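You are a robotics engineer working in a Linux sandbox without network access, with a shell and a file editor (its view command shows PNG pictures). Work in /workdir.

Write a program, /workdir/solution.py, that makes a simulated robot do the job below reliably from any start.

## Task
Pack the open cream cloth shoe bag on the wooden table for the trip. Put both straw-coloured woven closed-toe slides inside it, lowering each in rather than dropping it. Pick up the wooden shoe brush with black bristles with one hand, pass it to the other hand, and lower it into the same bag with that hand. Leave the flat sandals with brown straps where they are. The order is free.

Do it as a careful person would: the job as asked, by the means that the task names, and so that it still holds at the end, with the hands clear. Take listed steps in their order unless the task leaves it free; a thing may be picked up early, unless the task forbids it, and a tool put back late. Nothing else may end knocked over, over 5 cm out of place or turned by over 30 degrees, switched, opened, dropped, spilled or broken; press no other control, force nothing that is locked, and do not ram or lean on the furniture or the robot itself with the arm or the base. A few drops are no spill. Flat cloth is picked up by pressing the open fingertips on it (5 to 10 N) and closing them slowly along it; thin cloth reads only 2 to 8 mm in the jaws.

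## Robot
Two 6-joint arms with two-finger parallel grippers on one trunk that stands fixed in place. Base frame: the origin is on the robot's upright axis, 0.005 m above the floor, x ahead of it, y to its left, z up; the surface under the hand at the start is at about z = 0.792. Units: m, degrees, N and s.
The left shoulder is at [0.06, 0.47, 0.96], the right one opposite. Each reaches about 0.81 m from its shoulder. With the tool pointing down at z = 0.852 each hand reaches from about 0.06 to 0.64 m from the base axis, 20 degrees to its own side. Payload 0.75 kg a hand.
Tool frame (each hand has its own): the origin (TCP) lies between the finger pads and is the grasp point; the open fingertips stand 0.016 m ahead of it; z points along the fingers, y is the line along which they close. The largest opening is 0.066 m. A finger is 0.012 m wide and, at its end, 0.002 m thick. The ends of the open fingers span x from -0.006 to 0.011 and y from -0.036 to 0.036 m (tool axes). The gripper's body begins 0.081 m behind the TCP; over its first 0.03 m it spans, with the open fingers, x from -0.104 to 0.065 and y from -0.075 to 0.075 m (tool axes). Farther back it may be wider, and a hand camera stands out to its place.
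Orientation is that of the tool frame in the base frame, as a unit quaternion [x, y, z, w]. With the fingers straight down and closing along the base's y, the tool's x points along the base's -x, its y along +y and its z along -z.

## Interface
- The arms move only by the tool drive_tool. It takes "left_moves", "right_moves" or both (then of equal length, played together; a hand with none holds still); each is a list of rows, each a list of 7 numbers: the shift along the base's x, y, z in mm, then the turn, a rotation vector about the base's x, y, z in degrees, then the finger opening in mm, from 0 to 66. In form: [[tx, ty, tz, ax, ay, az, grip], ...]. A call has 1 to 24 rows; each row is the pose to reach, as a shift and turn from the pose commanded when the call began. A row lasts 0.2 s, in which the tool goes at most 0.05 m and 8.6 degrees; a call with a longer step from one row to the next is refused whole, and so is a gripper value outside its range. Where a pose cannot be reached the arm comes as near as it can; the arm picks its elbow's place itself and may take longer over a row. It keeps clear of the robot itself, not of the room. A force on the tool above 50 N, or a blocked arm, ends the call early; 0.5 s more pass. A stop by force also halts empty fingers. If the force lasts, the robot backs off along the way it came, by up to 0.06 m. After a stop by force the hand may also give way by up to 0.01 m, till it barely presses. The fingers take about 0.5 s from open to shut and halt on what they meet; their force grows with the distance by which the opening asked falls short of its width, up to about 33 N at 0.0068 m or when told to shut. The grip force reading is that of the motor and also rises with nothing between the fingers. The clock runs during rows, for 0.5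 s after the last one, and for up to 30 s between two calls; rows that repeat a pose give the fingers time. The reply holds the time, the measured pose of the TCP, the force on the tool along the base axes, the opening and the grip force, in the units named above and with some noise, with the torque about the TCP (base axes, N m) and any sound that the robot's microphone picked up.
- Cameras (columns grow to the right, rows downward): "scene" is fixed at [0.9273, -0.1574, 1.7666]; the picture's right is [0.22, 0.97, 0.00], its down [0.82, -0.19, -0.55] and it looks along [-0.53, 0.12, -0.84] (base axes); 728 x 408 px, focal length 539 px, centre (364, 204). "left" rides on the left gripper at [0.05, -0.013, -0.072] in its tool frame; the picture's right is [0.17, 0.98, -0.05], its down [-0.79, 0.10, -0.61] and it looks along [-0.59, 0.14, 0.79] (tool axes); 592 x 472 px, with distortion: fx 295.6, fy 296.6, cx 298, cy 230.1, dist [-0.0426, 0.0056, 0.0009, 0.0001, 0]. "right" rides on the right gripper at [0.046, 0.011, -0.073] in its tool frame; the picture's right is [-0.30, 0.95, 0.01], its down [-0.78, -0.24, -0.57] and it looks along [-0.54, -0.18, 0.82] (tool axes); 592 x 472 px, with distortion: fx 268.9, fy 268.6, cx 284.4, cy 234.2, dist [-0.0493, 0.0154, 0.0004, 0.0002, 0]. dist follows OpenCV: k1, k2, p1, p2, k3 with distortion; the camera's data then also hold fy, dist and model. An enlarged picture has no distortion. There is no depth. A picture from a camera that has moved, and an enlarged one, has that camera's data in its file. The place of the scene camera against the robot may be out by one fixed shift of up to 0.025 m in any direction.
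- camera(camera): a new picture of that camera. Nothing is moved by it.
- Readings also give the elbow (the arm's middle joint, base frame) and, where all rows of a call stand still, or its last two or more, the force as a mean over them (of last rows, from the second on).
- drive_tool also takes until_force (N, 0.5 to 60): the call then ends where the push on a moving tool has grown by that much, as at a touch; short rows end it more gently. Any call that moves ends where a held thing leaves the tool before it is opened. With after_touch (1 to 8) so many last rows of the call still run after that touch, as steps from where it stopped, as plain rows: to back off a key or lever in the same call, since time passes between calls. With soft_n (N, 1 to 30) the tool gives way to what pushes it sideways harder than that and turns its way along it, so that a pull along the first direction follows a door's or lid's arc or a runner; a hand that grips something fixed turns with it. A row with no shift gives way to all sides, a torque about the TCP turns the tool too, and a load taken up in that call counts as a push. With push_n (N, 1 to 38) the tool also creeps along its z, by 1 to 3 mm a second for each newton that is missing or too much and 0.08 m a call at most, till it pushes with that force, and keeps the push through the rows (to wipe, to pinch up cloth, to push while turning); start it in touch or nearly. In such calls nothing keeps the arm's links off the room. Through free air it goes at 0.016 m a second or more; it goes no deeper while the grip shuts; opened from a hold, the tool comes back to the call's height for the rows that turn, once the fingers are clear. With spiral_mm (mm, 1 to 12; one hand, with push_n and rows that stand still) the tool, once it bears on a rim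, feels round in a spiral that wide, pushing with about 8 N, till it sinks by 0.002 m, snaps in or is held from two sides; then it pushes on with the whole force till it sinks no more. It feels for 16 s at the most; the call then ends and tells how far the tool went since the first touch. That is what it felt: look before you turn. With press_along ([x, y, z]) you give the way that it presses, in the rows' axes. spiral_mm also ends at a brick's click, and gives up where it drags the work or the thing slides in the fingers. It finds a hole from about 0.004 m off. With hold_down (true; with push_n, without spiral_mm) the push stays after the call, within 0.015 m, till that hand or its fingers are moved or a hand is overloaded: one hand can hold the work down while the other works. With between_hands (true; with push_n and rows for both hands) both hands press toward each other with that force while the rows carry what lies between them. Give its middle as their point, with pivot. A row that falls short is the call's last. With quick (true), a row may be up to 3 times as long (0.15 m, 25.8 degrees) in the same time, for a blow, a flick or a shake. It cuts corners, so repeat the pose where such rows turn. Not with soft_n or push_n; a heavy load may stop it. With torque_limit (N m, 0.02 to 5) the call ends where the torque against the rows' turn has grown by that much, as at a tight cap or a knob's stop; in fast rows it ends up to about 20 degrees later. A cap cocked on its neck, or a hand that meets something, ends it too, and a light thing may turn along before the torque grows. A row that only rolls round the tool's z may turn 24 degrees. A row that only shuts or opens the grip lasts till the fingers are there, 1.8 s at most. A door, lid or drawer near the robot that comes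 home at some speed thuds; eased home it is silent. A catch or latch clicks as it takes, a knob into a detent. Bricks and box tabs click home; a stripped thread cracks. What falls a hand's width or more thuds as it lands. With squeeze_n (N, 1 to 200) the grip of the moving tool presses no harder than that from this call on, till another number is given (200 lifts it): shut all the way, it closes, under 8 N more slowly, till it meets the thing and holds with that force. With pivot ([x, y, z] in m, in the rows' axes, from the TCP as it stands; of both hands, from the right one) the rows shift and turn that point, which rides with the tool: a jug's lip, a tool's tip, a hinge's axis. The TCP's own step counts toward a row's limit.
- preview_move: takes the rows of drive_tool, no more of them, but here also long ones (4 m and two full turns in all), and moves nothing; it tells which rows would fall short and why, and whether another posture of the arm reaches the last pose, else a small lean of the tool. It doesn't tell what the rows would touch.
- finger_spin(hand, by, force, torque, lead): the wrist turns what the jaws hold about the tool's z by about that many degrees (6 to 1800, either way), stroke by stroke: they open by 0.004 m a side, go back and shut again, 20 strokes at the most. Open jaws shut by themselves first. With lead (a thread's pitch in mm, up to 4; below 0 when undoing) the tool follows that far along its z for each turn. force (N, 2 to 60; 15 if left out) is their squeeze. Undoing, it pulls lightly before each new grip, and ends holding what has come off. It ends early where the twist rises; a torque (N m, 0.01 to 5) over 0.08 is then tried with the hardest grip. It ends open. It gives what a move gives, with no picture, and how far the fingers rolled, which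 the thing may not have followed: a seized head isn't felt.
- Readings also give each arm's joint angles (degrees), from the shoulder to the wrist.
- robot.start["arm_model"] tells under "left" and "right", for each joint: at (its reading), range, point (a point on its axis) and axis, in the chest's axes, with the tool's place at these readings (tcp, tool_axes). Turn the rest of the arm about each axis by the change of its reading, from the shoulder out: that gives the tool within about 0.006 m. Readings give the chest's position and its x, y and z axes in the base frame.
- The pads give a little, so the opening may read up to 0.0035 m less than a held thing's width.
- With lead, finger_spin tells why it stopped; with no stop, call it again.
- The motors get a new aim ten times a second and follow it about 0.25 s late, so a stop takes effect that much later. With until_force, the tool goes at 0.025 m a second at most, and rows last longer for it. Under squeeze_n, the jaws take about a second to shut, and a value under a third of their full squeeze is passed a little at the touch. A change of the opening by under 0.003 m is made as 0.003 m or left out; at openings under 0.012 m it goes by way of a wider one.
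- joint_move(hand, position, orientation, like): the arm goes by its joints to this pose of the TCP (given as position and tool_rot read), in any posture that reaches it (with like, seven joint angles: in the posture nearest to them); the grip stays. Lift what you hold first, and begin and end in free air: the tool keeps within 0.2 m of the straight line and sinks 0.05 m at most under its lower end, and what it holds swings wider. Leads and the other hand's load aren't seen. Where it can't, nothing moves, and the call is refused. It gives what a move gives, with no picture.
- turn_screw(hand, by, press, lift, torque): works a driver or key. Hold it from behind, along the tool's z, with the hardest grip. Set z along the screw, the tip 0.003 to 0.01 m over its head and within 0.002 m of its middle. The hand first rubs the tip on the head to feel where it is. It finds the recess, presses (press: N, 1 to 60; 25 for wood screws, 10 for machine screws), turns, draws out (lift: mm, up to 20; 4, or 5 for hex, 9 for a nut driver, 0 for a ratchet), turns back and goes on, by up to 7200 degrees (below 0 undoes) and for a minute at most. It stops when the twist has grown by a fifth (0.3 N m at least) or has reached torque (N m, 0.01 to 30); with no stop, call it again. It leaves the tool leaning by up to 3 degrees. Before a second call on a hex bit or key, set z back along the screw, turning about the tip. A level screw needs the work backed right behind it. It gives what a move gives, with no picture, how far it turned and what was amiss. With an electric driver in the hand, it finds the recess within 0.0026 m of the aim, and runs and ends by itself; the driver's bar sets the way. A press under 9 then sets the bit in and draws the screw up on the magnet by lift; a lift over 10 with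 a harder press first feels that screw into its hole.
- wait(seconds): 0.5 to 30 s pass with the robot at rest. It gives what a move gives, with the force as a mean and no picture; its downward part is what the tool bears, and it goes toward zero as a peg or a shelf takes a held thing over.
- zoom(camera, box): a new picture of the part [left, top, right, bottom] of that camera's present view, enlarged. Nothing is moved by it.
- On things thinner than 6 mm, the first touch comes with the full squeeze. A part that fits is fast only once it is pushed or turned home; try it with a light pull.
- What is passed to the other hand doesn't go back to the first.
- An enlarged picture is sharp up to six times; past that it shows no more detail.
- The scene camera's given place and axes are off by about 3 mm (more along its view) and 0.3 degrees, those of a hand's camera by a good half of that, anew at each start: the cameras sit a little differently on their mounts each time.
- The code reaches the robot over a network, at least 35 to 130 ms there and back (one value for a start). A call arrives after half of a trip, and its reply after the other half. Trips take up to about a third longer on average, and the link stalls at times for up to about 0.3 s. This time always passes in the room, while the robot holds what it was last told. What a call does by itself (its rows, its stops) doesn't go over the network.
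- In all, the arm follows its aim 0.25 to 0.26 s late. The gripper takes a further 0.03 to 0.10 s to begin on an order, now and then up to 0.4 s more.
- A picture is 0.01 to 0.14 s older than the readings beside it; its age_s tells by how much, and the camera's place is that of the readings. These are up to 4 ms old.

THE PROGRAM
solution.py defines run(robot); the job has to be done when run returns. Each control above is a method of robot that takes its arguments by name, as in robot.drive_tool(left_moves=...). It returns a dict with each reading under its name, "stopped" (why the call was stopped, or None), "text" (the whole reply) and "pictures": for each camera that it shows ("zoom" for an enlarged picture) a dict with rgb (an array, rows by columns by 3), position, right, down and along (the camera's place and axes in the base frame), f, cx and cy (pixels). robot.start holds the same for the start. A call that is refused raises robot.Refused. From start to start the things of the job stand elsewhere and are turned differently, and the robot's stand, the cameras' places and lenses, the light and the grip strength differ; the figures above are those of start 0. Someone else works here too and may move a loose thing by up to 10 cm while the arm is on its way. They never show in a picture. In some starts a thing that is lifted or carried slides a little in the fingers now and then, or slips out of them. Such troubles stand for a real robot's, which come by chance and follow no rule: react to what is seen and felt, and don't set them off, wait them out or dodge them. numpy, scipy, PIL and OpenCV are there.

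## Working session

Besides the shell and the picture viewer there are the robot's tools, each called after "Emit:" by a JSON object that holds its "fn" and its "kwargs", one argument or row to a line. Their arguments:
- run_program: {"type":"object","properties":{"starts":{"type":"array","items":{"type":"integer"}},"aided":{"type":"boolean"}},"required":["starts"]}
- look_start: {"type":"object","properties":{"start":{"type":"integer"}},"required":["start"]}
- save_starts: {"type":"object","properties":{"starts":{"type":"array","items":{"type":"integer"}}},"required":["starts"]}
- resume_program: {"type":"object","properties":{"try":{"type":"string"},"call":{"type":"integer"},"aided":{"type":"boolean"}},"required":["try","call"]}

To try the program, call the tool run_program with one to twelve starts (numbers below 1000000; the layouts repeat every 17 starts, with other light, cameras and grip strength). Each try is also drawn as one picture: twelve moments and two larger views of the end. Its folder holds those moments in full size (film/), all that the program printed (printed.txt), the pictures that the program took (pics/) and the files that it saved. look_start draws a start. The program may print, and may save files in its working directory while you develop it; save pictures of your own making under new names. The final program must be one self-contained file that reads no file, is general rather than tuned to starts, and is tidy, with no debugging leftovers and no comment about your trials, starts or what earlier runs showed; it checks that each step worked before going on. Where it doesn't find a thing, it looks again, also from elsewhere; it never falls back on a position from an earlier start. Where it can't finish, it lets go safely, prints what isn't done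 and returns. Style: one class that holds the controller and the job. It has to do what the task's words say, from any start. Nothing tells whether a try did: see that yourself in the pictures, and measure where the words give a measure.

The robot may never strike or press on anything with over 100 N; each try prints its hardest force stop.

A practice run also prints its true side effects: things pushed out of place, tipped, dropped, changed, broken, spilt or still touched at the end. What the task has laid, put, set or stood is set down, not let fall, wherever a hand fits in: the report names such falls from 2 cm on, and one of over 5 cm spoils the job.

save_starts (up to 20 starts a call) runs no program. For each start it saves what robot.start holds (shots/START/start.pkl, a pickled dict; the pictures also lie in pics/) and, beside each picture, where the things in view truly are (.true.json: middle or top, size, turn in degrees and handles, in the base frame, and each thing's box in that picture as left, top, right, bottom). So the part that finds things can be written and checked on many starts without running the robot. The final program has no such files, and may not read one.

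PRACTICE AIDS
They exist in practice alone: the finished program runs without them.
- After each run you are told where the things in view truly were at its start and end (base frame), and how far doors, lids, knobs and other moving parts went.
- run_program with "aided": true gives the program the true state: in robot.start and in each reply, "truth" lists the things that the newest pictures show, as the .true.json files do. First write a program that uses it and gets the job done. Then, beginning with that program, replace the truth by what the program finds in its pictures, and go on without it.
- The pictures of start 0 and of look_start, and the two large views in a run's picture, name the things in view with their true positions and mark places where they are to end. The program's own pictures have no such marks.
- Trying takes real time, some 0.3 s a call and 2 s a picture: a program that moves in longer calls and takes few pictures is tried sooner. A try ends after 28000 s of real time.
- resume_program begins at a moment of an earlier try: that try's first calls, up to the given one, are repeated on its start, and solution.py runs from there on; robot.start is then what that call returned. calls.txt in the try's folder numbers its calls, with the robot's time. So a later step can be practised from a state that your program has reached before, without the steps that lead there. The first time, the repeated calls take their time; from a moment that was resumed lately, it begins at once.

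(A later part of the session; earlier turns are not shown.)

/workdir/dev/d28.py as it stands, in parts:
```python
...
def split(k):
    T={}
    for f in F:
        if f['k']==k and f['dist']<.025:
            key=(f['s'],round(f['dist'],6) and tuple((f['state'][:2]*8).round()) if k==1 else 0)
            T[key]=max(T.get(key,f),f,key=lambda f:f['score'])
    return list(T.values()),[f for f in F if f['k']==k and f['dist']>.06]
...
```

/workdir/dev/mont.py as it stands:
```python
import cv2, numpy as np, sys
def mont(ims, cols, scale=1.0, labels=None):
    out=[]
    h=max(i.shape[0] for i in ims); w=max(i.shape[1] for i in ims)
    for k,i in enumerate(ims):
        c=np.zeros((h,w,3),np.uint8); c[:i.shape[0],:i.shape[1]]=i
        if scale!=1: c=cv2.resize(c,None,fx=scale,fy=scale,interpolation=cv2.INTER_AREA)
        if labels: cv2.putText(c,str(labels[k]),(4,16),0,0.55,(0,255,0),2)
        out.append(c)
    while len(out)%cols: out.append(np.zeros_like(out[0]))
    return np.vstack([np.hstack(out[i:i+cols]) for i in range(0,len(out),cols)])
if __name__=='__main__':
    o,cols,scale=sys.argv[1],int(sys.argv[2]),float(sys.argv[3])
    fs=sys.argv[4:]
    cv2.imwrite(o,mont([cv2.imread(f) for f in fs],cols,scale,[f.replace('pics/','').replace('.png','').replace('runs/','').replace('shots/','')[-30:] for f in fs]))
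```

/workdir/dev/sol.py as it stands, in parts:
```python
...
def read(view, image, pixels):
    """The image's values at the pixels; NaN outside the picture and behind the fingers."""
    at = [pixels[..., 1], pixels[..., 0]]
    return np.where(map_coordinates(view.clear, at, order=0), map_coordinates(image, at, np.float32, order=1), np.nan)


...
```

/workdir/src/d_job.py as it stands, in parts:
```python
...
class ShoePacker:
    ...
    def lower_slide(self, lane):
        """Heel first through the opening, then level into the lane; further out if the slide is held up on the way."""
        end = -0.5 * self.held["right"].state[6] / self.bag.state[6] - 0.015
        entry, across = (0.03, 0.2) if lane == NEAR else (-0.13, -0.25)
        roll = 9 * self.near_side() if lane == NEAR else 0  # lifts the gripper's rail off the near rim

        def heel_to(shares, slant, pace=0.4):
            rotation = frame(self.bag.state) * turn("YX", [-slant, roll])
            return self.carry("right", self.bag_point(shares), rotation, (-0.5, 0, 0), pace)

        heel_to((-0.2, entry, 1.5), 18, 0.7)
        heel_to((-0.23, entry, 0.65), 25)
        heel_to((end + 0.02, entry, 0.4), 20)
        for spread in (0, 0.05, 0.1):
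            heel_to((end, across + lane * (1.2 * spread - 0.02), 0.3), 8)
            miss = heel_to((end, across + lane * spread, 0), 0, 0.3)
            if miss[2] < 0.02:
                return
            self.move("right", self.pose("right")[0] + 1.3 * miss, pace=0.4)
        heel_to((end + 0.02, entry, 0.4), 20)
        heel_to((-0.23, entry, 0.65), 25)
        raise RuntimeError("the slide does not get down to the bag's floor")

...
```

```bash
cd /workdir && cat dev/build.sh && ls runs | tail -20 && cat dev/tr.py && cat dev/fp.py
```

```text
# build.sh [debug|film]
cd /workdir; cat src/*.py > solution.py; cp solution.py dev/sol.py
if [ -n "$1" ]; then cat dev/debug.py >> solution.py; [ "$1" = film ] && echo "FILM=True" >> solution.py || echo "FILM=False" >> solution.py; fi
032_start213
032_start215
033_start140
033_start141
033_start142
033_start143
033_start144
033_start145
033_start146
033_start147
033_start211
034_start142
034_start143
034_start148
034_start149
034_start150
034_start151
034_start152
034_start153
034_start211
"""tr.py run from to [v] : compact trace between call numbers"""
import sys,re,glob
d=glob.glob(f'/workdir/runs/{sys.argv[1]}')[0]; a,b=int(sys.argv[2]),int(sys.argv[3]); v=sys.argv[4] if len(sys.argv)>4 else ''
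n=0; last={}
for l in open(d+'/trace.txt'):
    l=l.rstrip(); m=re.match(r'\s+#(\d+)',l)
    if m: n=int(m[1])
    if ' camera ' in l or ' zoom ' in l:
        T=eval(l[l.index('} [')+2:]); ch=[t for t in T if last.get(t[0])!=t]; last.update({t[0]:t for t in T})
        l=f"  #{n} cam {l.split(chr(39))[3][0]} "+' '.join(f'{t[0][:6]}{t[1]}{t[2]:.0f}/{t[3]}' for t in ch)
        if not ch and 'c' not in v: continue
    if not a<=n<=b: continue
    if l.startswith(('align','look','picture','withdraw','osition','free_spot','watch')) or 'chest axes' in l: continue
    if l.startswith(('  -> True','      err')) and 'e' not in v: continue
    if re.match(r'\s+#\d+ [lr] t',l):
        if 'm' not in v and 'stopped' not in l and 'SHORT' not in l and "['" not in l: continue
        l=l.replace('stopped in ','STOP ')[:170]
    if l.startswith(('follow','check_packed')): l=l.split()[0]
    if l.startswith(('pick','close_on')): l=' '.join(l.split()[:2])
    l=re.sub(r'(slide|brush|bag)\[([^\]]*)\]',lambda m:m[1]+'['+' '.join(x if i<3 else f'{float(x):.0f}' for i,x in enumerate(m[2].split(', ')[:6]))+']',l).replace(', ',' ')
    print(l.strip() if l.startswith('  ->') else '\n'+l.strip(),end=' ')
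print()
"""fp.py run:n,n,n ... : film frames of a film build, upright and centred on the bag"""
import sys,glob,cv2,json,pickle,numpy as np
from mont import mont
ims=[];lab=[]
for a in sys.argv[1:]:
    r,ns=a.split(':'); d=glob.glob('/workdir/runs/'+r)[0]
    import re
    T=open(d+'/trace.txt').read(); bag=np.array(eval(re.search(r'-> bag(\[[^\]]*\])',T)[1]))
    J=[(f,cv2.resize(cv2.imread(f),(74,59),interpolation=cv2.INTER_AREA).astype(int)) for f in sorted(glob.glob(d+'/pics/*_left.png'))]
    F=sorted(glob.glob(d+'/f[0-9]*.jpg'))
    for n in ns.split(','):
        f=F[int(n)]; s=cv2.resize(cv2.imread(f),(74,59),interpolation=cv2.INTER_AREA)
        g=min(J,key=lambda x:np.abs(x[1]-s).sum())[0]; j=json.load(open(g[:-3]+'json'))
        z=bag[:3]+[-.02,-.04,.09]-j['position']; D=np.linalg.norm(z); z/=D; x=np.cross(z,[0,0,1]); x/=np.linalg.norm(x); R=np.array([x,np.cross(z,x),z])@np.array([j['right'],j['down'],j['along']]).T
        K=np.array([[j['f'],0,j['cx']],[0,j['fy'],j['cy']],[0,0,1]]); fo=400*D/.3
        m=cv2.initUndistortRectifyMap(K,np.array(j['dist'],float),R,np.array([[fo,0,200],[0,fo,140],[0,0,1]]),(400,280),cv2.CV_32FC1)
        im=cv2.remap(cv2.imread(g),*m,cv2.INTER_CUBIC); ims.append((255*(im/255)**.7).astype(np.uint8)); lab.append(d.split('start')[-1]+' '+f[-7:-4])
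cv2.imwrite('/tmp/a.jpg',mont(ims,4,1,lab))
```

```bash
cd /workdir/dev && python3 fp.py 034_start142:0,1,2,3,4,7,8,9,10,11,12,15 && sed -n 208,226p ../src/d_job.py
```

```text
        """The left hand's view of a point, from the side."""
        position = np.r_[0.28, max(point[1] + 0.36, 0), self.table + 0.32]
        self.move("left", position, turn("ZY", [heading(point - position), -40]) * DOWN)
        return self.look("left")

    def free_spot(self):
        """The roomiest place on the table that both hands reach."""
        spots = np.array(list(product(np.arange(0.29, 0.41, 0.01), np.arange(-0.06, 0.07, 0.02), [self.table])))
        room = np.min([lookup(self.room, spots + [0, y, 0]) for y in np.linspace(-0.1, 0.1, 5)], 0)
        return spots[np.argmax(np.minimum(room, 0.1) - 0.1 * np.abs(spots[:, 1]) - 0.02 * spots[:, 0])]

    # ------------------------------------------------------------ taking, carrying and setting down

    def grasp_pose(self, hand, thing, grasp):
        return self.leant(hand, placed(thing.state, grasp[0]), frame(thing.state) * grasp[1])

    def strain(self, hand, thing, grasp):
        """By how many degrees the arm falls short of a grasp. One that it has missed before counts as worse."""
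        position, rotation, lean = self.grasp_pose(hand, thing, grasp)
```

View /tmp/a.jpg

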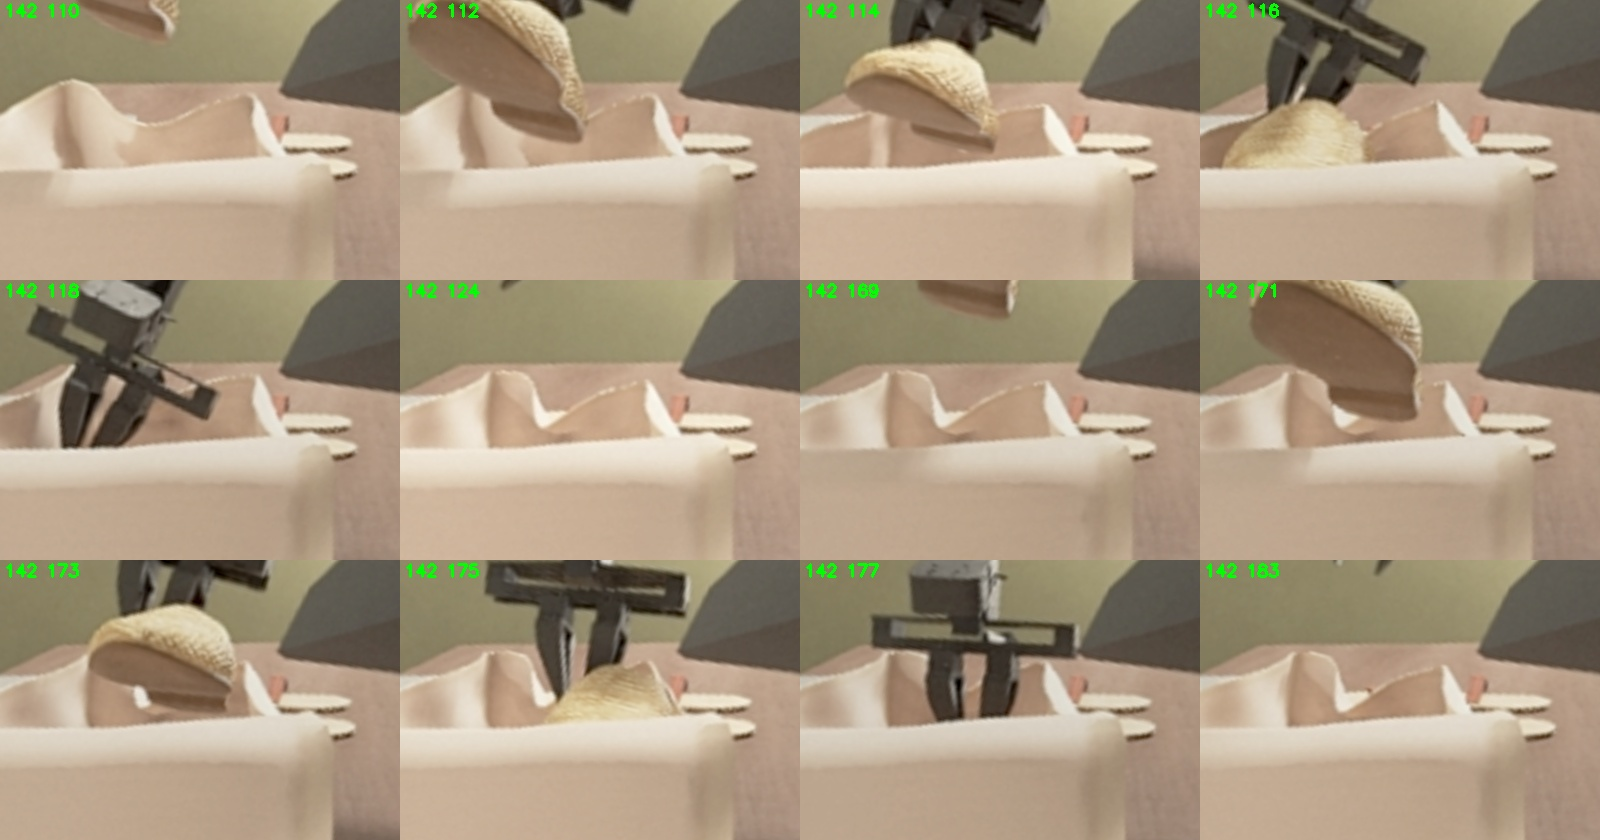

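```bash
cd /workdir/dev && cat inbag.py && python3 inbag.py '034_start14[238]'
```

```text
"""inbag.py run... : the views into the bag of clean runs (picked by the camera's heading)"""
import sys,glob,cv2,json,numpy as np
from mont import mont
ims=[];lab=[]
last='-l' in sys.argv
for p in [a for a in sys.argv[1:] if a!='-l']:
  for d in sorted(glob.glob(f'/workdir/runs/{p}')):
    L=[]
    for f in sorted(glob.glob(f'{d}/pics/*_right.json'))[9:]:
        j=json.load(open(f))
        if j['right'][1]<-.6 and j['position'][2]>1.05 and j['along'][2]<-.9: L.append(f)
    for f in (L[-1:] if last else L):
        ims.append(cv2.imread(f[:-4]+'png')[:340]); lab.append(d.split('_')[-1][5:]+' '+f.split('/')[-1][:3])
print(lab)
cv2.imwrite('/tmp/a.jpg',mont([cv2.resize(i,(592,340)) for i in ims],4,.75,lab))
['142 068', '142 162', '142 223', '142 296', '143 065', '143 186', '143 319', '143 388', '148 065', '148 129', '148 192', '148 296']
```

View /tmp/a.jpg

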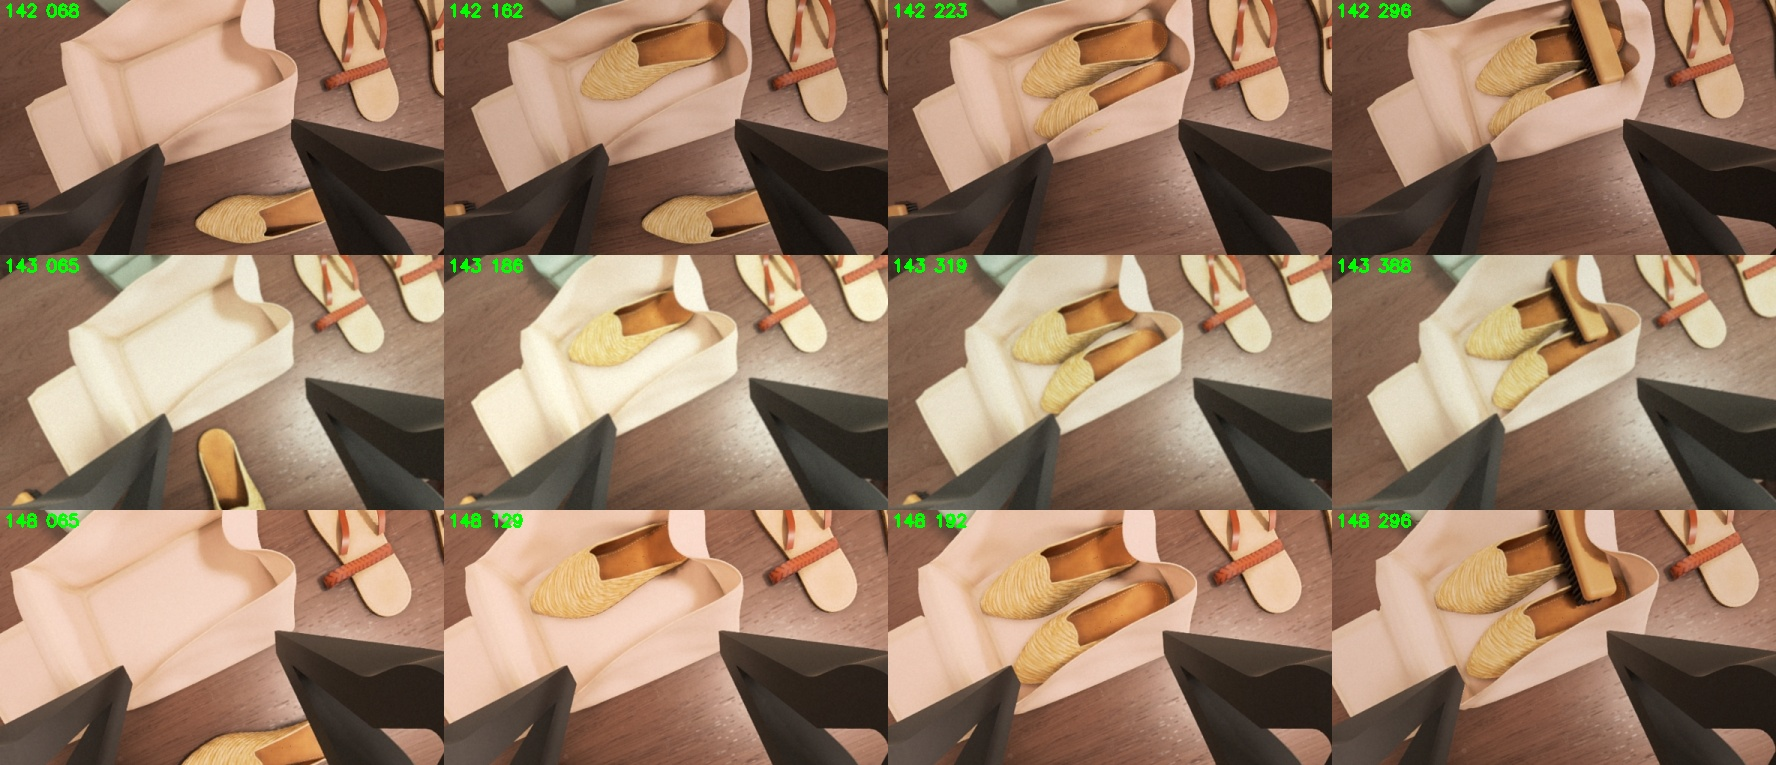

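```bash
cd /workdir/dev && python3 tr.py 034_start142 100 126 m | cut -c1-260; cat debug.py | head -80
```

```text
#100 r t 222.8 [0.4183 -0.1328 0.8468] F [-7.8 -8.4 2.1] gap 0.0054 q [44 26 0 96 -2 42 -35] 
#101 r t 226.0 [0.4206 -0.131 1.0111] F [1.9 2.3 -10.4] gap 0.0054 q [44 17 0 79 -2 69 -36] 
#102 r t 230.9 [0.4044 -0.4566 1.024] F [11.8 0.6 -2.1] gap 0.0054 q [-4 -9 0 109 12 71 -88] 
carry right [ 0.408 -0.455  0.973] . 
#103 r t 232.3 [0.4348 -0.4815 1.0036] F [-11.9 2.6 -4.5] gap 0.0054 q [-8 -2 0 104 12 69 -95] -> slide[0.407 -0.453 0.971 86 -1 1] s1.00 
inspect_slide 
#104 l t 236.9 [0.2753 -0.002 1.1164] F [-6.7 14.7 -7.2] gap 0.066 q [63 8 0 77 8 58 -12] 
#105 cam l right [0.404 -0.453 1.003]86/3 
follow -> slide[0.401 -0.447 0.967 86 -1 4] s0.87 
lower_slide -1 
#107 l t 241.0 [0.6148 0.0251 1.119] F [-25.8 11.3 -5.3] gap 0.066 q [30 43 0 40 58 42 -103] 
#108 l t 242.3 [0.6047 0.0205 1.0454] F [5.2 -1.8 4.2] gap 0.066 q [30 46 0 43 52 46 -96] 
carry right [ 0.668 -0.537  0.962] . . 0.7 
#109 r t 246.6 [0.6993 -0.4477 1.0467] F [-14.1 0.5 -3.8] gap 0.0054 q [-6 40 0 41 29 68 -90] 
#110 cam l right [0.671 -0.419 1.045]87/25 
FILM 110 [('shoe bag' [0.659 -0.367 0.85] None)] -> slide[0.681 -0.403 1.009 87 -18 -18] s0.87 
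carry right [ 0.668 -0.546  0.878] . . 0.4 
#111 r t 249.0 [0.7002 -0.4704 0.9713] F [-26.6 6.8 -5.3] gap 0.0054 q [-10 46 0 44 38 68 -96] 
#112 cam l right [0.672 -0.442 0.976]85/27 
FILM 112 [('shoe bag' [0.659 -0.367 0.85] None)] -> slide[0.678 -0.421 0.943 85 -25 -11] s0.87 
carry right [ 0.663 -0.615  0.853] . . 0.4 
#113 r t 251.2 [0.6955 -0.5258 0.9421] F [-28.8 8.1 -4.3] gap 0.0054 q [-15 49 0 43 35 70 -102] 
#114 cam l right [0.667 -0.498 0.945]86/23 
FILM 114 [('shoe bag' [0.658 -0.37 0.848] None)] -> slide[0.673 -0.48 0.91 86 -21 -11] s0.87 
carry right [ 0.683 -0.623  0.843] . . 0.4 
#115 r t 253.3 [0.7126 -0.5155 0.9104] F [-27.0 3.9 -2.0] gap 0.0054 q [-10 51 0 44 23 62 -101] 
#116 cam l right [0.684 -0.488 0.905]87/16 
FILM 116 [('shoe bag' [0.658 -0.37 0.849] None)] -> slide[0.69 -0.478 0.867 87 -8 -13] s0.87 
carry right [ 0.687 -0.623  0.813] . . 0.3 
#117 r t 255.3 [0.7193 -0.5127 0.8666] F [-5.3 0.3 2.3] gap 0.0054 q [-7 54 0 45 14 56 -97] 
#118 cam l right [0.691 -0.486 0.857]85/14 
FILM 118 [('shoe bag' [0.659 -0.369 0.849] None)] -> slide[0.697 -0.481 0.818 86 -0 -13] s0.87 
let_go right 
#119 r t 257.2 [0.7196 -0.5128 0.8655] F [17.8 -2.2 1.6] gap 0.0252 q [-7 54 0 45 14 56 -97] 
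#120 cam l right [0.697 -0.487 0.845]85/0 
FILM 120 [('shoe bag' [0.659 -0.37 0.848] None)] 
#121 r t 259.9 [0.6937 -0.5266 0.9464] F [22.2 -2.7 -2.3] gap 0.0252 q [-9 44 0 49 13 62 -96] 
FILM 122 [('shoe bag' [0.658 -0.37 0.848] None)] 
#123 r t 261.5 [0.6986 -0.5268 1.0181] F [-0.8 0.6 -7.1] gap 0.0252 q [-9 42 0 40 13 68 -95] 
FILM 124 [('shoe bag' [0.658 -0.37 0.848] None)] 
#125 l t 264.0 [0.6078 0.0229 1.1395] F [-0.9 -0.1 -6.4] gap 0.066 q [30 42 0 41 62 42 -108] 
#126 l t 269.4 [0.2644 0.4163 1.1771] F [9.5 -3.8 8.0] gap 0.066 q [15 -24 0 91 0 112 -2] 


import pickle, traceback, sys, resource
_AM={'left': {'at': [31.85, 5.98, 0.0, 80.6, -0.02, 94.19, 31.81], 'range': [[-175.0, 175.0], [-104.0, 70.0], [0.0, 0.0], [2.0, 178.0], [-175.0, 175.0], [-105.0, 126.0], [-175.0, 175.0]], 'point': [[0.06, 0.47, -0.0481], [0.06, 0.47, 0.0], [0.06, 0.47, 0.0], [0.1368, 0.4223, 0.2922], [0.3064, 0.3169, 0.3041], [0.3912, 0.2642, 0.3101], [0.39, 0.265, 0.2054]], 'axis': [[0.0, 0.0, -1.0], [0.5277, 0.8494, 0.0], [0.0, 0.0, 0.0], [0.5277, 0.8494, 0.0], [-0.8479, 0.5268, -0.0597], [0.5277, 0.8494, 0.0003], [0.0112, -0.0073, 0.9999]], 'slides': [False, False, False, False, False, False, False], 'tcp': [0.389, 0.2657, 0.1104], 'tool_axes': [[-0.9999, -0.0001, 0.0105], [0.0, 1.0, 0.0073], [-0.0105, 0.0073, -0.9999]]}, 'right': {'at': [61.22, 23.15, 0.0, 55.64, 0.05, 102.08, 61.11], 'range': [[-175.0, 175.0], [-104.0, 70.0], [0.0, 0.0], [2.0, 178.0], [-175.0, 175.0], [-105.0, 126.0], [-175.0, 175.0]], 'point': [[0.06, -0.47, -0.048], [0.06, -0.47, 0.0], [0.06, -0.47, 0.0], [0.1431, -0.3186, 0.2524], [0.2376, -0.1467, 0.2913], [0.2848, -0.0607, 0.3107], [0.284, -0.062, 0.206]], 'axis': [[0.0, 0.0, 1.0], [-0.8765, 0.4814, 0.0], [0.0, 0.0, 0.0], [-0.8765, 0.4814, 0.0], [0.4722, 0.8598, 0.1943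], [-0.8766, 0.4812, 0.0009], [-0.0081, -0.0129, -0.9999]], 'slides': [False, False, False, False, False, False, False], 'tcp': [0.2833, -0.0632, 0.111], 'tool_axes': [[-1.0, -0.0013, 0.0074], [-0.0014, 0.9999, -0.0129], [-0.0073, -0.0129, -0.9999]]}}
class Spy:
    def __init__(s, robot):
        s.r=robot; s.start=dict(robot.start); s.start.setdefault('arm_model',_AM); s.Refused=robot.Refused; s.T={}; s.n=0; s.f=open('trace.txt','w'); s.keep(robot.start)
    def keep(s,o):
        for t in o.get('truth',[]) or []: s.T[t['name']]=t
    def log(s,*a): print(*a,file=s.f,flush=True)
    def __getattr__(s,k):
        def call(**kw):
            o=getattr(s.r,k)(**kw); s.n+=1; s.keep(o)
            if k=='drive_tool':
                h='left' if 'left_moves' in kw else 'right'
                s.log(f'   #{s.n}',h[0],'t',o['time_s'],o[h+'_position'],'F',o[h+'_contact_force'],'gap',o[h+'_finger_gap'],'q',[round(x) for x in o[h+'_joint angles']],o['stopped'] or '',[o[x] for x in o if 'sound' in x] or '', 'SHORT' if 'short' in o['text'] else '')
                if o['stopped'] or 'short' in o['text']: s.log(o['text'][-200:].replace('\n',' | '))
            elif k=='preview_move':
                s.n-=1
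                if 'short' in o['text']: s.log('preview',o['text'][:150])
            else: s.log(f'   #{s.n}',k,kw,[(t['name'][:7],t['centre'],t.get('yaw'),t.get('tilt')) for t in o.get('truth',[]) or [] if t['name'].startswith(('left w','right w','shoe br'))])
            return o
        return call
def _slim(views,force=False):
    for i in range(len(views)):
        if (force or sys.getrefcount(views[i])<=2) and views[i].rgb.ndim==3:
            for k in('light','red','yellow','gold','bare','grain','ties'): views[i].__dict__.pop(k,None)
            views[i].rgb=cv2.imencode('.png',views[i].rgb)[1].ravel(); views[i].clear=cv2.imencode('.png',views[i].clear)[1].ravel()
def _wrap(name):
    f=getattr(ShoePacker,name)
    def g(self,*a,**k):
        d=lambda x: f'{x.name}{x.state.round(3).tolist()} s{x.score:.2f}' if hasattr(x,'mesh') else (str(x.round(3)) if isinstance(x,np.ndarray) else (str(x) if isinstance(x,(str,int,float)) else '.'))
        if name!='move': self.robot.log(name,*[d(x) for x in a])
        r=f(self,*a,**k)
        if name=='move':
            p,R=self.pose(a[0]); self.robot.log('      err',((p-a[1])*1000).round(),'tilt',round(float(np.degrees(np.arccos(min(1,-R.apply(UP)[2]))))),(R*a[2].inv()).as_rotvec(degrees=True).round() if len(a)>2 else '')
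        elif name=='search': self.robot.log('  ->',*[d(x) for x in r[0]])
        elif name=='align': self.robot.log('  ->',r,len(a[1].ties[0]),self.error[a[0]][0].round(1),(self.error[a[0]][1]*1000).round())
        elif name=='measure_table': self.robot.log('  -> table',self.table,{h:o.round(1).tolist() for h,o in self.offsets.items()})
        elif name=='carry':
            if a[0] in self.held: self.robot.log('  ->',d(self.carried(a[0])))
        elif hasattr(r,'mesh') or isinstance(r,(bool,np.bool_,np.ndarray,np.floating)): self.robot.log('  ->',d(r) if not isinstance(r,(np.bool_,np.floating)) else r)
        if hasattr(r,'rgb') and name=='picture': r.n=self.robot.n; r.T=dict(self.robot.T); r.name=a[0]; r.q=self.now.get(a[0]+'_joint angles'); r.held={h:self.carried(h).state.copy() for h in self.held}; _slim(self.robot.views); self.robot.views.append(r)
        return r
    setattr(ShoePacker,name,g)
for _n in [n for n in vars(ShoePacker) if not n.startswith('_') and n not in('error_at','path','reading','pose','as_read','leant','drive','jacobian','travel','near_side','bag_point','stand','tour','laid_out','free_spot','look','in_bag','inside','grasp_pose','carried','strain','run','persist','park','rise','note_hold','grip','moves')]: _wrap(_n)
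_drive,_carry,_park=ShoePacker.drive,ShoePacker.carry,ShoePacker.park
def _d(self,hand,rows):
    r=_drive(self,hand,rows)
    if getattr(self,'filming',0) and hand=='right':
        o=self.robot.camera(camera='left'); k=self.robot.n
        cv2.imwrite(f'f{k:03d}.jpg',o['pictures']['left']['rgb'][:,:,::-1]); self.robot.log('FILM',k,[(t['name'],t['centre'],t.get('size')) for t in o.get('truth',[]) if t['name']=='shoe bag'])
    return r
def _c(self,hand,place,*a,**k):
    if FILM and hand=='right' and not getattr(self,'filming',0) and abs(self.in_bag(place)[0,1])<.5:
        p=self.bag_point([1.05,.3,2.3]); p[1]=max(p[1],0.02); R=turn('ZY',[self.bag.state[3]+180,-32])*DOWN; self.move('left',p+[0,0,.08],R); self.move('left',p,R); self.filming=1
    return _carry(self,hand,place,*a,**k)
def _p(self,hand):
    if getattr(self,'filming',0):
        self.rise('right'); self.filming=0; self.rise('left',.33); _park(self,'left')
    return _park(self,hand)
ShoePacker.drive,ShoePacker.carry,ShoePacker.park=_d,_c,_p
def run(robot):
    spy=Spy(robot); spy.views=[]; job=ShoePacker(spy)
    try: job.run()
    finally:
        _slim(spy.views,True); spy.log('maxrss',resource.getrusage(resource.RUSAGE_SELF).ru_maxrss//1024)
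        pickle.dump(dict(views=spy.views,table=job.table,bag=job.bag and job.bag.state),open('views.pkl','wb'))
```

```bash
cd /workdir/dev && python3 - <<'E'
from ed import sub
import re
p='/workdir/src/d_job.py'; s=open(p).read()
s=s.replace('heel_to((-0.23, entry, 0.65), 25)','heel_to((-0.21, entry, 0.5), 25)').replace('heel_to((end + 0.02, entry, 0.4), 20)','heel_to((end + 0.02, entry, 0.27), 20)')
open(p,'w').write(s)
E
grep -n "take_brush" /workdir/runs/034_start152/trace.txt; python3 tr.py 034_start152 0 999 m | awk '/take_brush/{c++} c==1' | cut -c1-220 | head -70; cat ../src/c_grasp.py
```

```text
419:take_brush left
628:take_brush left
take_brush left 
search brush 
#168 l t 354.9 [0.2138 0.2303 1.1097] F [-5.2 9.9 -7.3] gap 0.0659 q [55 -13 0 95 3 99 46] 
#170 l t 357.1 [0.3791 0.1953 1.1134] F [-14.3 10.9 -12.1] gap 0.0659 q [39 14 0 62 4 104 31] 
#172 l t 360.2 [0.256 0.4177 1.1304] F [9.5 -4.3 7.0] gap 0.0659 q [11 -28 0 103 4 104 2] 
#173 r t 362.6 [0.217 -0.2389 1.1117] F [-4.3 -9.0 -6.6] gap 0.0659 q [56 -13 0 94 -1 101 44] 
#175 r t 364.8 [0.3784 -0.2039 1.1142] F [-12.4 -10.3 -10.2] gap 0.0659 q [40 13 0 62 -1 105 29] 
#177 r t 367.8 [0.2549 -0.4238 1.1325] F [9.1 3.8 6.1] gap 0.0659 q [13 -28 0 103 0 105 2] -> brush[0.596 0.245 0.796 68 0 0] s0.98 
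bring_within_reach brush[0.596 0.245 0.796 -112 0 0] s0.98 . 
pick left 
#179 l t 376.3 [0.2118 0.2307 1.1088] F [-4.4 10.1 -8.0] gap 0.0659 q [56 -13 0 95 3 99 46] 
#180 l t 381.3 [0.6114 0.2876 0.9843] F [-17.4 5.4 -3.6] gap 0.0659 q [17 43 0 39 4 88 -92] 
follow -> brush[0.596 0.239 0.796 -112 0 0] s0.99 
#182 l t 382.8 [0.5956 0.2536 0.9066] F [-25.3 9.9 -4.0] gap 0.0659 q [21 48 0 45 3 83 -90] 
follow -> brush[0.595 0.239 0.796 -112 0 0] s0.99 
#184 l t 384.2 [0.5964 0.2389 0.8881] F [-24.4 11.5 -0.6] gap 0.0659 q [22 50 0 43 3 82 -88] 
follow -> brush[0.595 0.239 0.796 -113 0 0] s1.00 
close_on left 
#186 l t 385.7 [0.5951 0.2377 0.8653] F [-28.2 12.0 -1.8] gap 0.0659 q [22 53 0 42 4 82 -88] 
#187 l t 387.1 [0.5936 0.238 0.8424] F [-15.1 7.6 2.1] gap 0.0659 q [22 56 0 42 4 82 -88] 
#188 l t 388.4 [0.5908 0.239 0.8237] F [-18.8 8.7 1.8] gap 0.0659 q [22 57 0 43 4 80 -88] 
#189 l t 390.3 [0.591 0.2389 0.8225] F [0.2 -0.3 3.2] gap 0.0418 q [22 57 0 43 4 80 -88] 
#190 l t 393.7 [0.5956 0.2371 0.9958] F [0.5 0.6 -9.5] gap 0.0418 q [22 40 0 42 3 84 -87] 
lay_on_table left 
#191 l t 397.6 [0.3767 0.0959 1.0024] F [14.5 -16.5 2.9] gap 0.0418 q [52 19 0 77 -6 74 -57] 
carry left [0.38  0.    0.936] . 
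#192 l t 400.0 [0.3727 0.0021 0.9664] F [-15.3 24.5 -7.9] gap 0.0418 q [56 42 0 44 2 89 -32] -> brush[0.38 0.001 0.939 -90 -4 4] s1.00 
carry left [0.38  0.    0.826] . 
#193 l t 402.5 [0.3752 0.0059 0.8503] F [-15.4 21.5 0.3] gap 0.0418 q [54 50 0 50 4 80 -33] -> brush[0.38 0.007 0.822 -90 1 -1] s1.00 
carry left [0.38  0.    0.794] . 
#194 l t 404.3 [0.3702 -0.0026 0.8232] F [-1.7 3.8 3.7] gap 0.0418 q [55 52 0 52 4 76 -34] -> brush[0.375 -0.002 0.795 -91 -0 -0] s1.00 
let_go left 
#195 l t 405.6 [0.3706 -0.0023 0.823] F [-6.2 9.3 3.6] gap 0.0618 q [55 52 0 52 4 76 -34] 
#196 l t 408.5 [0.3734 -0.0068 0.9122] F [0.0 0.6 -9.5] gap 0.0618 q [56 49 0 42 3 88 -32] 
#197 l t 410.4 [0.3751 -0.0098 0.9937] F [-0.8 0.6 -8.1] gap 0.0618 q [56 41 0 42 3 87 -32] 
#198 l t 414.4 [0.2218 0.238 1.139] F [7.2 -10.4 6.5] gap 0.0659 q [55 -12 0 88 0 105 46] 
#199 l t 416.8 [0.2578 0.418 1.1287] F [9.9 -2.9 7.2] gap 0.0659 q [11 -28 0 103 4 105 3] 
search brush 
#200 l t 419.1 [0.2116 0.2309 1.1099] F [-6.1 9.3 -7.8] gap 0.0659 q [56 -13 0 95 3 99 46] 
#201 cam l shoe b[0.371 -0.002 0.822]89/0 
#202 l t 421.4 [0.3794 0.1953 1.1141] F [-15.7 10.7 -12.6] gap 0.0659 q [39 14 0 61 4 105 31] 
#204 l t 424.4 [0.2562 0.4172 1.1294] F [10.0 -3.9 7.5] gap 0.0659 q [11 -28 0 104 4 104 2] 
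#205 r t 426.8 [0.2164 -0.2413 1.1111] F [-4.1 -9.2 -7.1] gap 0.0659 q [56 -14 0 95 -1 101 43] 
#207 r t 429.0 [0.3792 -0.2024 1.1172] F [-13.0 -10.7 -11.3] gap 0.0659 q [40 14 0 61 0 106 29] 
#209 r t 432.0 [0.2523 -0.4219 1.1304] F [8.9 3.6 6.4] gap 0.0659 q [14 -29 0 104 0 105 2] -> brush[0.375 0.001 0.796 90 0 0] s0.96 
pick left 
#211 l t 440.1 [0.2096 0.2329 1.1091] F [-4.8 9.8 -7.7] gap 0.0659 q [56 -14 0 96 3 99 46] 
#212 l t 444.7 [0.3701 0.165 0.9211] F [-11.0 5.3 2.1] gap 0.0659 q [28 11 0 116 58 48 -99] 
follow -> brush[0.376 -0.011 0.796 -91 0 0] s0.86 
#214 l t 446.5 [0.384 0.0798 0.8859] F [-5.3 6.0 4.2] gap 0.0659 q [38 23 0 104 61 39 -94] 
follow -> brush[0.375 -0.01 0.796 -91 0 0] s0.69 
#216 l t 448.0 [0.3833 0.0526 0.8821] F [-10.5 10.9 2.5] gap 0.0659 q [41 26 0 100 59 37 -90] 
follow -> brush[0.375 -0.007 0.796 -91 0 0] s0.76 
close_on left 
#218 l t 449.5 [0.3846 0.066 0.8588] F [3.0 -1.4 5.9] gap 0.0659 q [39 28 0 103 63 36 -95] 
#219 l t 450.9 [0.3828 0.0433 0.8412] F [-10.0 10.0 4.4] gap 0.0659 q [42 32 0 100 66 34 -97] 
#220 l t 452.2 [0.385 0.0395 0.8334] F [-9.9 10.2 4.8] gap 0.0659 q [42 33 0 99 66 34 -97] 
#221 l t 453.6 [0.3853 0.0382 0.8334] F [-6.9 7.6 4.9] gap 0.0451 q [42 33 0 99 66 34 -97] 
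#222 l t 456.8 [0.386 0.0371 0.9941] F [0.1 -1.0 -10.8] gap 0.0451 q [42 18 0 88 42 49 -66] 
pass_brush 
carry left [0.38  0.    0.956] . 
#223 l t 458.1 [0.388 0.0491 0.9948] F [14.2 -13.2 -2.7] gap 0.0451 q [41 17 0 90 45 49 -68] -> brush[0.383 0.004 0.956 -90 -0 -0] s0.76 
carry left [0.38  0.    0.846] . 
#224 l t 460.5 [0.3775 0.0454 0.8864] F [2.2 0.7 3.8] gap 0.0451 q [42 26 0 100 60 38 -88] -> brush[0.368 -0.001 0.848 -91 -0 -0] s0.76 
#225 r t 462.9 [0.2161 -0.2402 1.1107] F [-5.6 -9.4 -6.2] gap 0.0659 q [56 -13 0 95 -1 101 44] 
#226 r t 467.0 [0.3649 -0.1406 1.0598] F [-11.1 -8.2 -3.6] gap 0.0659 q [38 7 0 85 22 74 -54] 
#227 r t 468.8 [0.3587 -0.0902 0.9599] F [1.7 0.4 5.9] gap 0.0659 q [44 15 0 93 22 56 -56] 
#228 cam l shoe b[0.367 0.01 0.84]88/9 
follow -> brush[0.372 0.002 0.834 -92 -4 4] s0.53 
close_on right 
# ---------------------------------------------------------------- the arms and their grasps

def jacobian(arm, angles):
    """The tool's turn and shift for one degree of each joint."""
    points, axes = np.array([*arm["point"], arm["tcp"]]), np.array(arm["axis"])
    for i, angle in enumerate(np.subtract(angles, arm["at"])):
        rotation = spin(angle * axes[i])
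        points[i:], axes[i:] = points[i] + rotation.apply(points[i:] - points[i]), rotation.apply(axes[i:])
    return np.c_[axes, np.radians(np.cross(axes, points[-1] - points[:-1]))].T


def wrist(hand, position, rotation):
    """The wrist's place for a tool pose, counted from the shoulder."""
    return position - SHOULDER[hand] - HAND_LENGTH * rotation.apply(UP)


def arm_angles(hand, position, rotation):
    """The waist's heading, the upper arm's rise and the forearm's rise against the upper arm, for a tool pose."""
    arm = wrist(hand, position, rotation)
    length = np.linalg.norm(arm)
    bend = np.degrees(np.arccos(min(length / ARM_LENGTH, 1)))
    return np.array([heading(arm), np.degrees(np.arcsin(arm[2] / length)) + bend, -2 * bend])


def wrist_roll(hand, position, rotation):
    waist, upper, lower = arm_angles(hand, position, rotation)
    return (turn("ZY", [waist, 90 - upper - lower]).inv() * rotation).as_euler("ZYZ", degrees=True)[2]


def meets_deck(position, rotation):
    hull = np.linspace([0, 0.036, 0.016], HAND_CORNERS, 9).reshape(-1, 3)
    x, _, z = (position + rotation.apply(np.r_[hull, hull * [1, -1, 1]])).T
    return np.any((x < DECK_FRONT) & (z < DECK_TOP))


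def turned(position, rotation, vector, centre):
    return centre + spin(vector).apply(position - centre), spin(vector) * rotation


def row_between(start, end):
    return np.r_[1000 * (end[0] - start[0]), (end[1] * start[1].inv()).as_rotvec(degrees=True)]


def with_lead(hand, pose, lead):
    """The tool pose after the waist, the shoulder and the elbow have turned a little further."""
    waist, upper, _ = arm_angles(hand, *pose)
    hinge = turn("z", waist).apply([0, -1, 0])
    elbow = SHOULDER[hand] + turn("ZY", [waist, -upper]).apply([ARM_LENGTH / 2, 0, 0])
    return turned(*turned(*pose, lead[2] * hinge, elbow), lead[1] * hinge + lead[0] * UP, SHOULDER[hand])


def wall_grasp(side, pitch):
    """A slide's side wall between the fingers: the point on the unit model and the tool's rotation against it."""
    return (-0.08, 0.33 * side, 0.56), turn("ZXY", [5 * side, 9 * side, -pitch]) * DOWN


def end_grasp(hand):
    """That hand's end of the brush's back between the fingers, which slant so that the other hand fits beside them."""
    end, slant = (-1, 42) if hand == "left" else (1, 27)
    return (0.29 * end, 0, 0.75), turn("ZY", [90 + 90 * end, -slant]) * DOWN
```

```bash
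cd /workdir/dev && python3 tr.py 034_start152 210 300 mc | cut -c1-220 | grep -v " t [0-9]" ; python3 tr.py 034_start152 228 240 m | cut -c1-200; python3 - <<'E'
import glob,cv2
from mont import mont
d='/workdir/runs/034_start152/'
import re
fs=sorted(glob.glob(d+'pics/*.png'))
print([f.split('/')[-1] for f in fs[-60:]])
print(open(d+'calls.txt').read().splitlines()[210:235])
E
```

```text
#210 cam s -> brush[0.375 0.001 0.796 90 0 0] s0.96 
pick left 
#213 cam l 
follow -> brush[0.376 -0.011 0.796 -91 0 0] s0.86 
#215 cam l 
follow -> brush[0.375 -0.01 0.796 -91 0 0] s0.69 
#217 cam l 
follow -> brush[0.375 -0.007 0.796 -91 0 0] s0.76 
close_on left 
pass_brush 
carry left [0.38  0.    0.956] . 
carry left [0.38  0.    0.846] . 
#228 cam l shoe b[0.367 0.01 0.84]88/9 
#229 cam r 
follow -> brush[0.372 0.002 0.834 -92 -4 4] s0.53 
close_on right 
clear_hands 
lay_on_table left 
carry left [0.38  0.    0.936] . 
carry left [0.38  0.    0.826] . 
carry left [0.38  0.    0.794] . 
let_go left 
brush_packed -> False 
pack_brush 
take_brush left 
search brush 
#250 cam l shoe b[0.374 -0.006 0.822]90/0 
#252 cam l 
#255 cam r 
#257 cam r 
#259 cam s -> brush[0.378 -0.004 0.796 90 0 0] s0.95 
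pick left 
#262 cam l 
follow -> brush[0.379 -0.015 0.796 -91 0 0] s0.86 
#264 cam l 
follow -> brush[0.378 -0.013 0.796 -91 0 0] s0.76 
#266 cam l 
follow -> brush[0.378 -0.012 0.796 -91 0 0] s0.69 
close_on left 
pass_brush 
carry left [0.38  0.    0.956] . 
carry left [0.38  0.    0.846] . 
#277 cam l shoe b[0.367 0.007 0.876]87/1 
#278 cam r 
follow -> brush[0.371 0.005 0.853 -93 -2 1] s0.99 
close_on right 
let_go left 
carry right [ 0.749 -0.264  0.955] . 
#292 cam l shoe b[0.735 -0.264 0.979]7/7 
FILM 292 [('shoe bag' [0.706 -0.129 0.836] None)] 
#294 cam l shoe b[0.744 -0.271 0.98]5/8 
FILM 294 [('shoe bag' [0.706 -0.129 0.836] None)] -> brush[0.748 -0.269 0.96 -175 10 0] s0.99 
carry right [ 0.749 -0.27   0.865] . 
#296 cam l shoe b[0.745 -0.277 0.891]4/8 
FILM 296 [('shoe bag' [0.706 -0.129 0.836] None)] -> brush[0.747 -0.274 0.871 -176 3 -7] s0.99 
carry right [ 0.751 -0.285  0.826] . 
#298 cam l shoe b[0.752 -0.292 0.857]5/14 
FILM 298 [('shoe bag' [0.707 -0.129 0.836] None)] -> brush[0.753 -0.286 0.836 -176 0 -13] s0.99 
let_go right 
#300 cam l shoe b[0.755 -0.303 0.85]-3/26 
FILM 300 [('shoe bag' [0.707 -0.129 0.836] None)] 

#228 cam l shoe b[0.367 0.01 0.84]88/9 
follow -> brush[0.372 0.002 0.834 -92 -4 4] s0.53 
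close_on right 
#230 r t 471.2 [0.3637 -0.0532 0.9057] F [-8.3 -11.5 1.7] gap 0.0659 q [50 23 0 91 14 47 -49] 
#231 r t 472.8 [0.3646 -0.0443 0.8807] F [-9.0 -11.2 1.1] gap 0.0659 q [51 27 0 90 15 44 -49] 
#232 r t 474.1 [0.3649 -0.0421 0.8719] F [-6.6 -11.5 1.7] gap 0.0659 q [51 28 0 90 15 44 -49] 
#233 r t 475.7 [0.3655 -0.042 0.8714] F [-7.7 -10.5 1.7] gap 0.0 q [51 28 0 90 14 44 -48] 
clear_hands 
#234 r t 477.5 [0.3653 -0.0425 0.8712] F [1.5 0.4 1.2] gap 0.02 q [51 28 0 90 14 44 -48] 
#235 r t 480.3 [0.3637 -0.0634 0.9581] F [-0.8 0.8 -8.5] gap 0.02 q [49 19 0 87 13 55 -47] 
#236 r t 481.6 [0.3661 -0.0624 0.9956] F [-0.6 0.6 -8.9] gap 0.02 q [49 17 0 82 12 62 -45] 
#237 r t 485.8 [0.2169 -0.2413 1.128] F [0.9 -0.3 -9.2] gap 0.0656 q [58 -12 0 90 -4 105 44] 
#238 r t 488.2 [0.258 -0.4261 1.1333] F [8.6 3.0 4.3] gap 0.0656 q [12 -27 0 102 1 106 1] 
lay_on_table left 
#239 l t 490.6 [0.3781 0.0438 1.0015] F [-0.7 -0.9 -10.2] gap 0.0451 q [42 16 0 91 44 49 -67] 
#240 l t 491.9 [0.3876 0.0988 1.0017] F [14.2 -10.3 -2.6] gap 0.0451 q [35 11 0 98 47 51 -75] 
carry left [0.38  0.    0.936] . 
['119_left.png', '121_left.png', '130_right.png', '134_scene.png', '136_left.png', '138_left.png', '141_right.png', '143_right.png', '146_scene.png', '149_right.png', '152_right.png', '154_right.png', '164_left.png', '165_scene.png', '169_left.png', '171_left.png', '173_left.png', '176_left.png', '178_left.png', '180_left.png', '182_left.png', '184_left.png', '193_right.png', '197_scene.png', '199_left.png', '201_left.png', '204_right.png', '206_right.png', '208_scene.png', '211_left.png', '213_left.png', '215_left.png', '233_left.png', '235_left.png', '238_right.png', '240_right.png', '242_scene.png', '245_left.png', '247_left.png', '249_left.png', '261_left.png', '262_right.png', '285_left.png',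 '287_left.png', '290_right.png', '292_right.png', '294_scene.png', '297_left.png', '299_left.png', '301_left.png', '313_left.png', '314_right.png', '329_left.png', '331_left.png', '333_left.png', '335_left.png', '337_left.png', '339_left.png', '341_left.png', '350_right.png']
['211 440.1 s drive_tool', '212 444.7 s drive_tool', '213 444.8 s camera', '214 446.5 s drive_tool', '215 446.6 s camera', '216 448.0 s drive_tool', '217 448.1 s camera', '218 449.5 s drive_tool', '219 450.9 s drive_tool', '220 452.2 s drive_tool', '221 453.6 s drive_tool', '222 456.8 s drive_tool', '223 458.1 s drive_tool', '224 460.5 s drive_tool', '225 462.9 s drive_tool', '226 467.0 s drive_tool', '227 468.8 s drive_tool', '228 468.8 s camera', '229 468.9 s camera', '230 471.2 s drive_tool', '231 472.8 s drive_tool', '232 474.1 s drive_tool', '233 475.7 s drive_tool', '234 477.5 s drive_tool', '235 480.3 s drive_tool']
```

```bash
cd /workdir/dev && python3 - <<'E'
import glob,cv2
from mont import mont
d='/workdir/runs/034_start152/pics/'
fs=['249_left','261_left','262_right','301_left','313_left','314_right']
cv2.imwrite('/tmp/a.jpg',mont([cv2.imread(d+f+'.png') for f in fs],3,.9,fs))
E
```

```text
(no output)
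```

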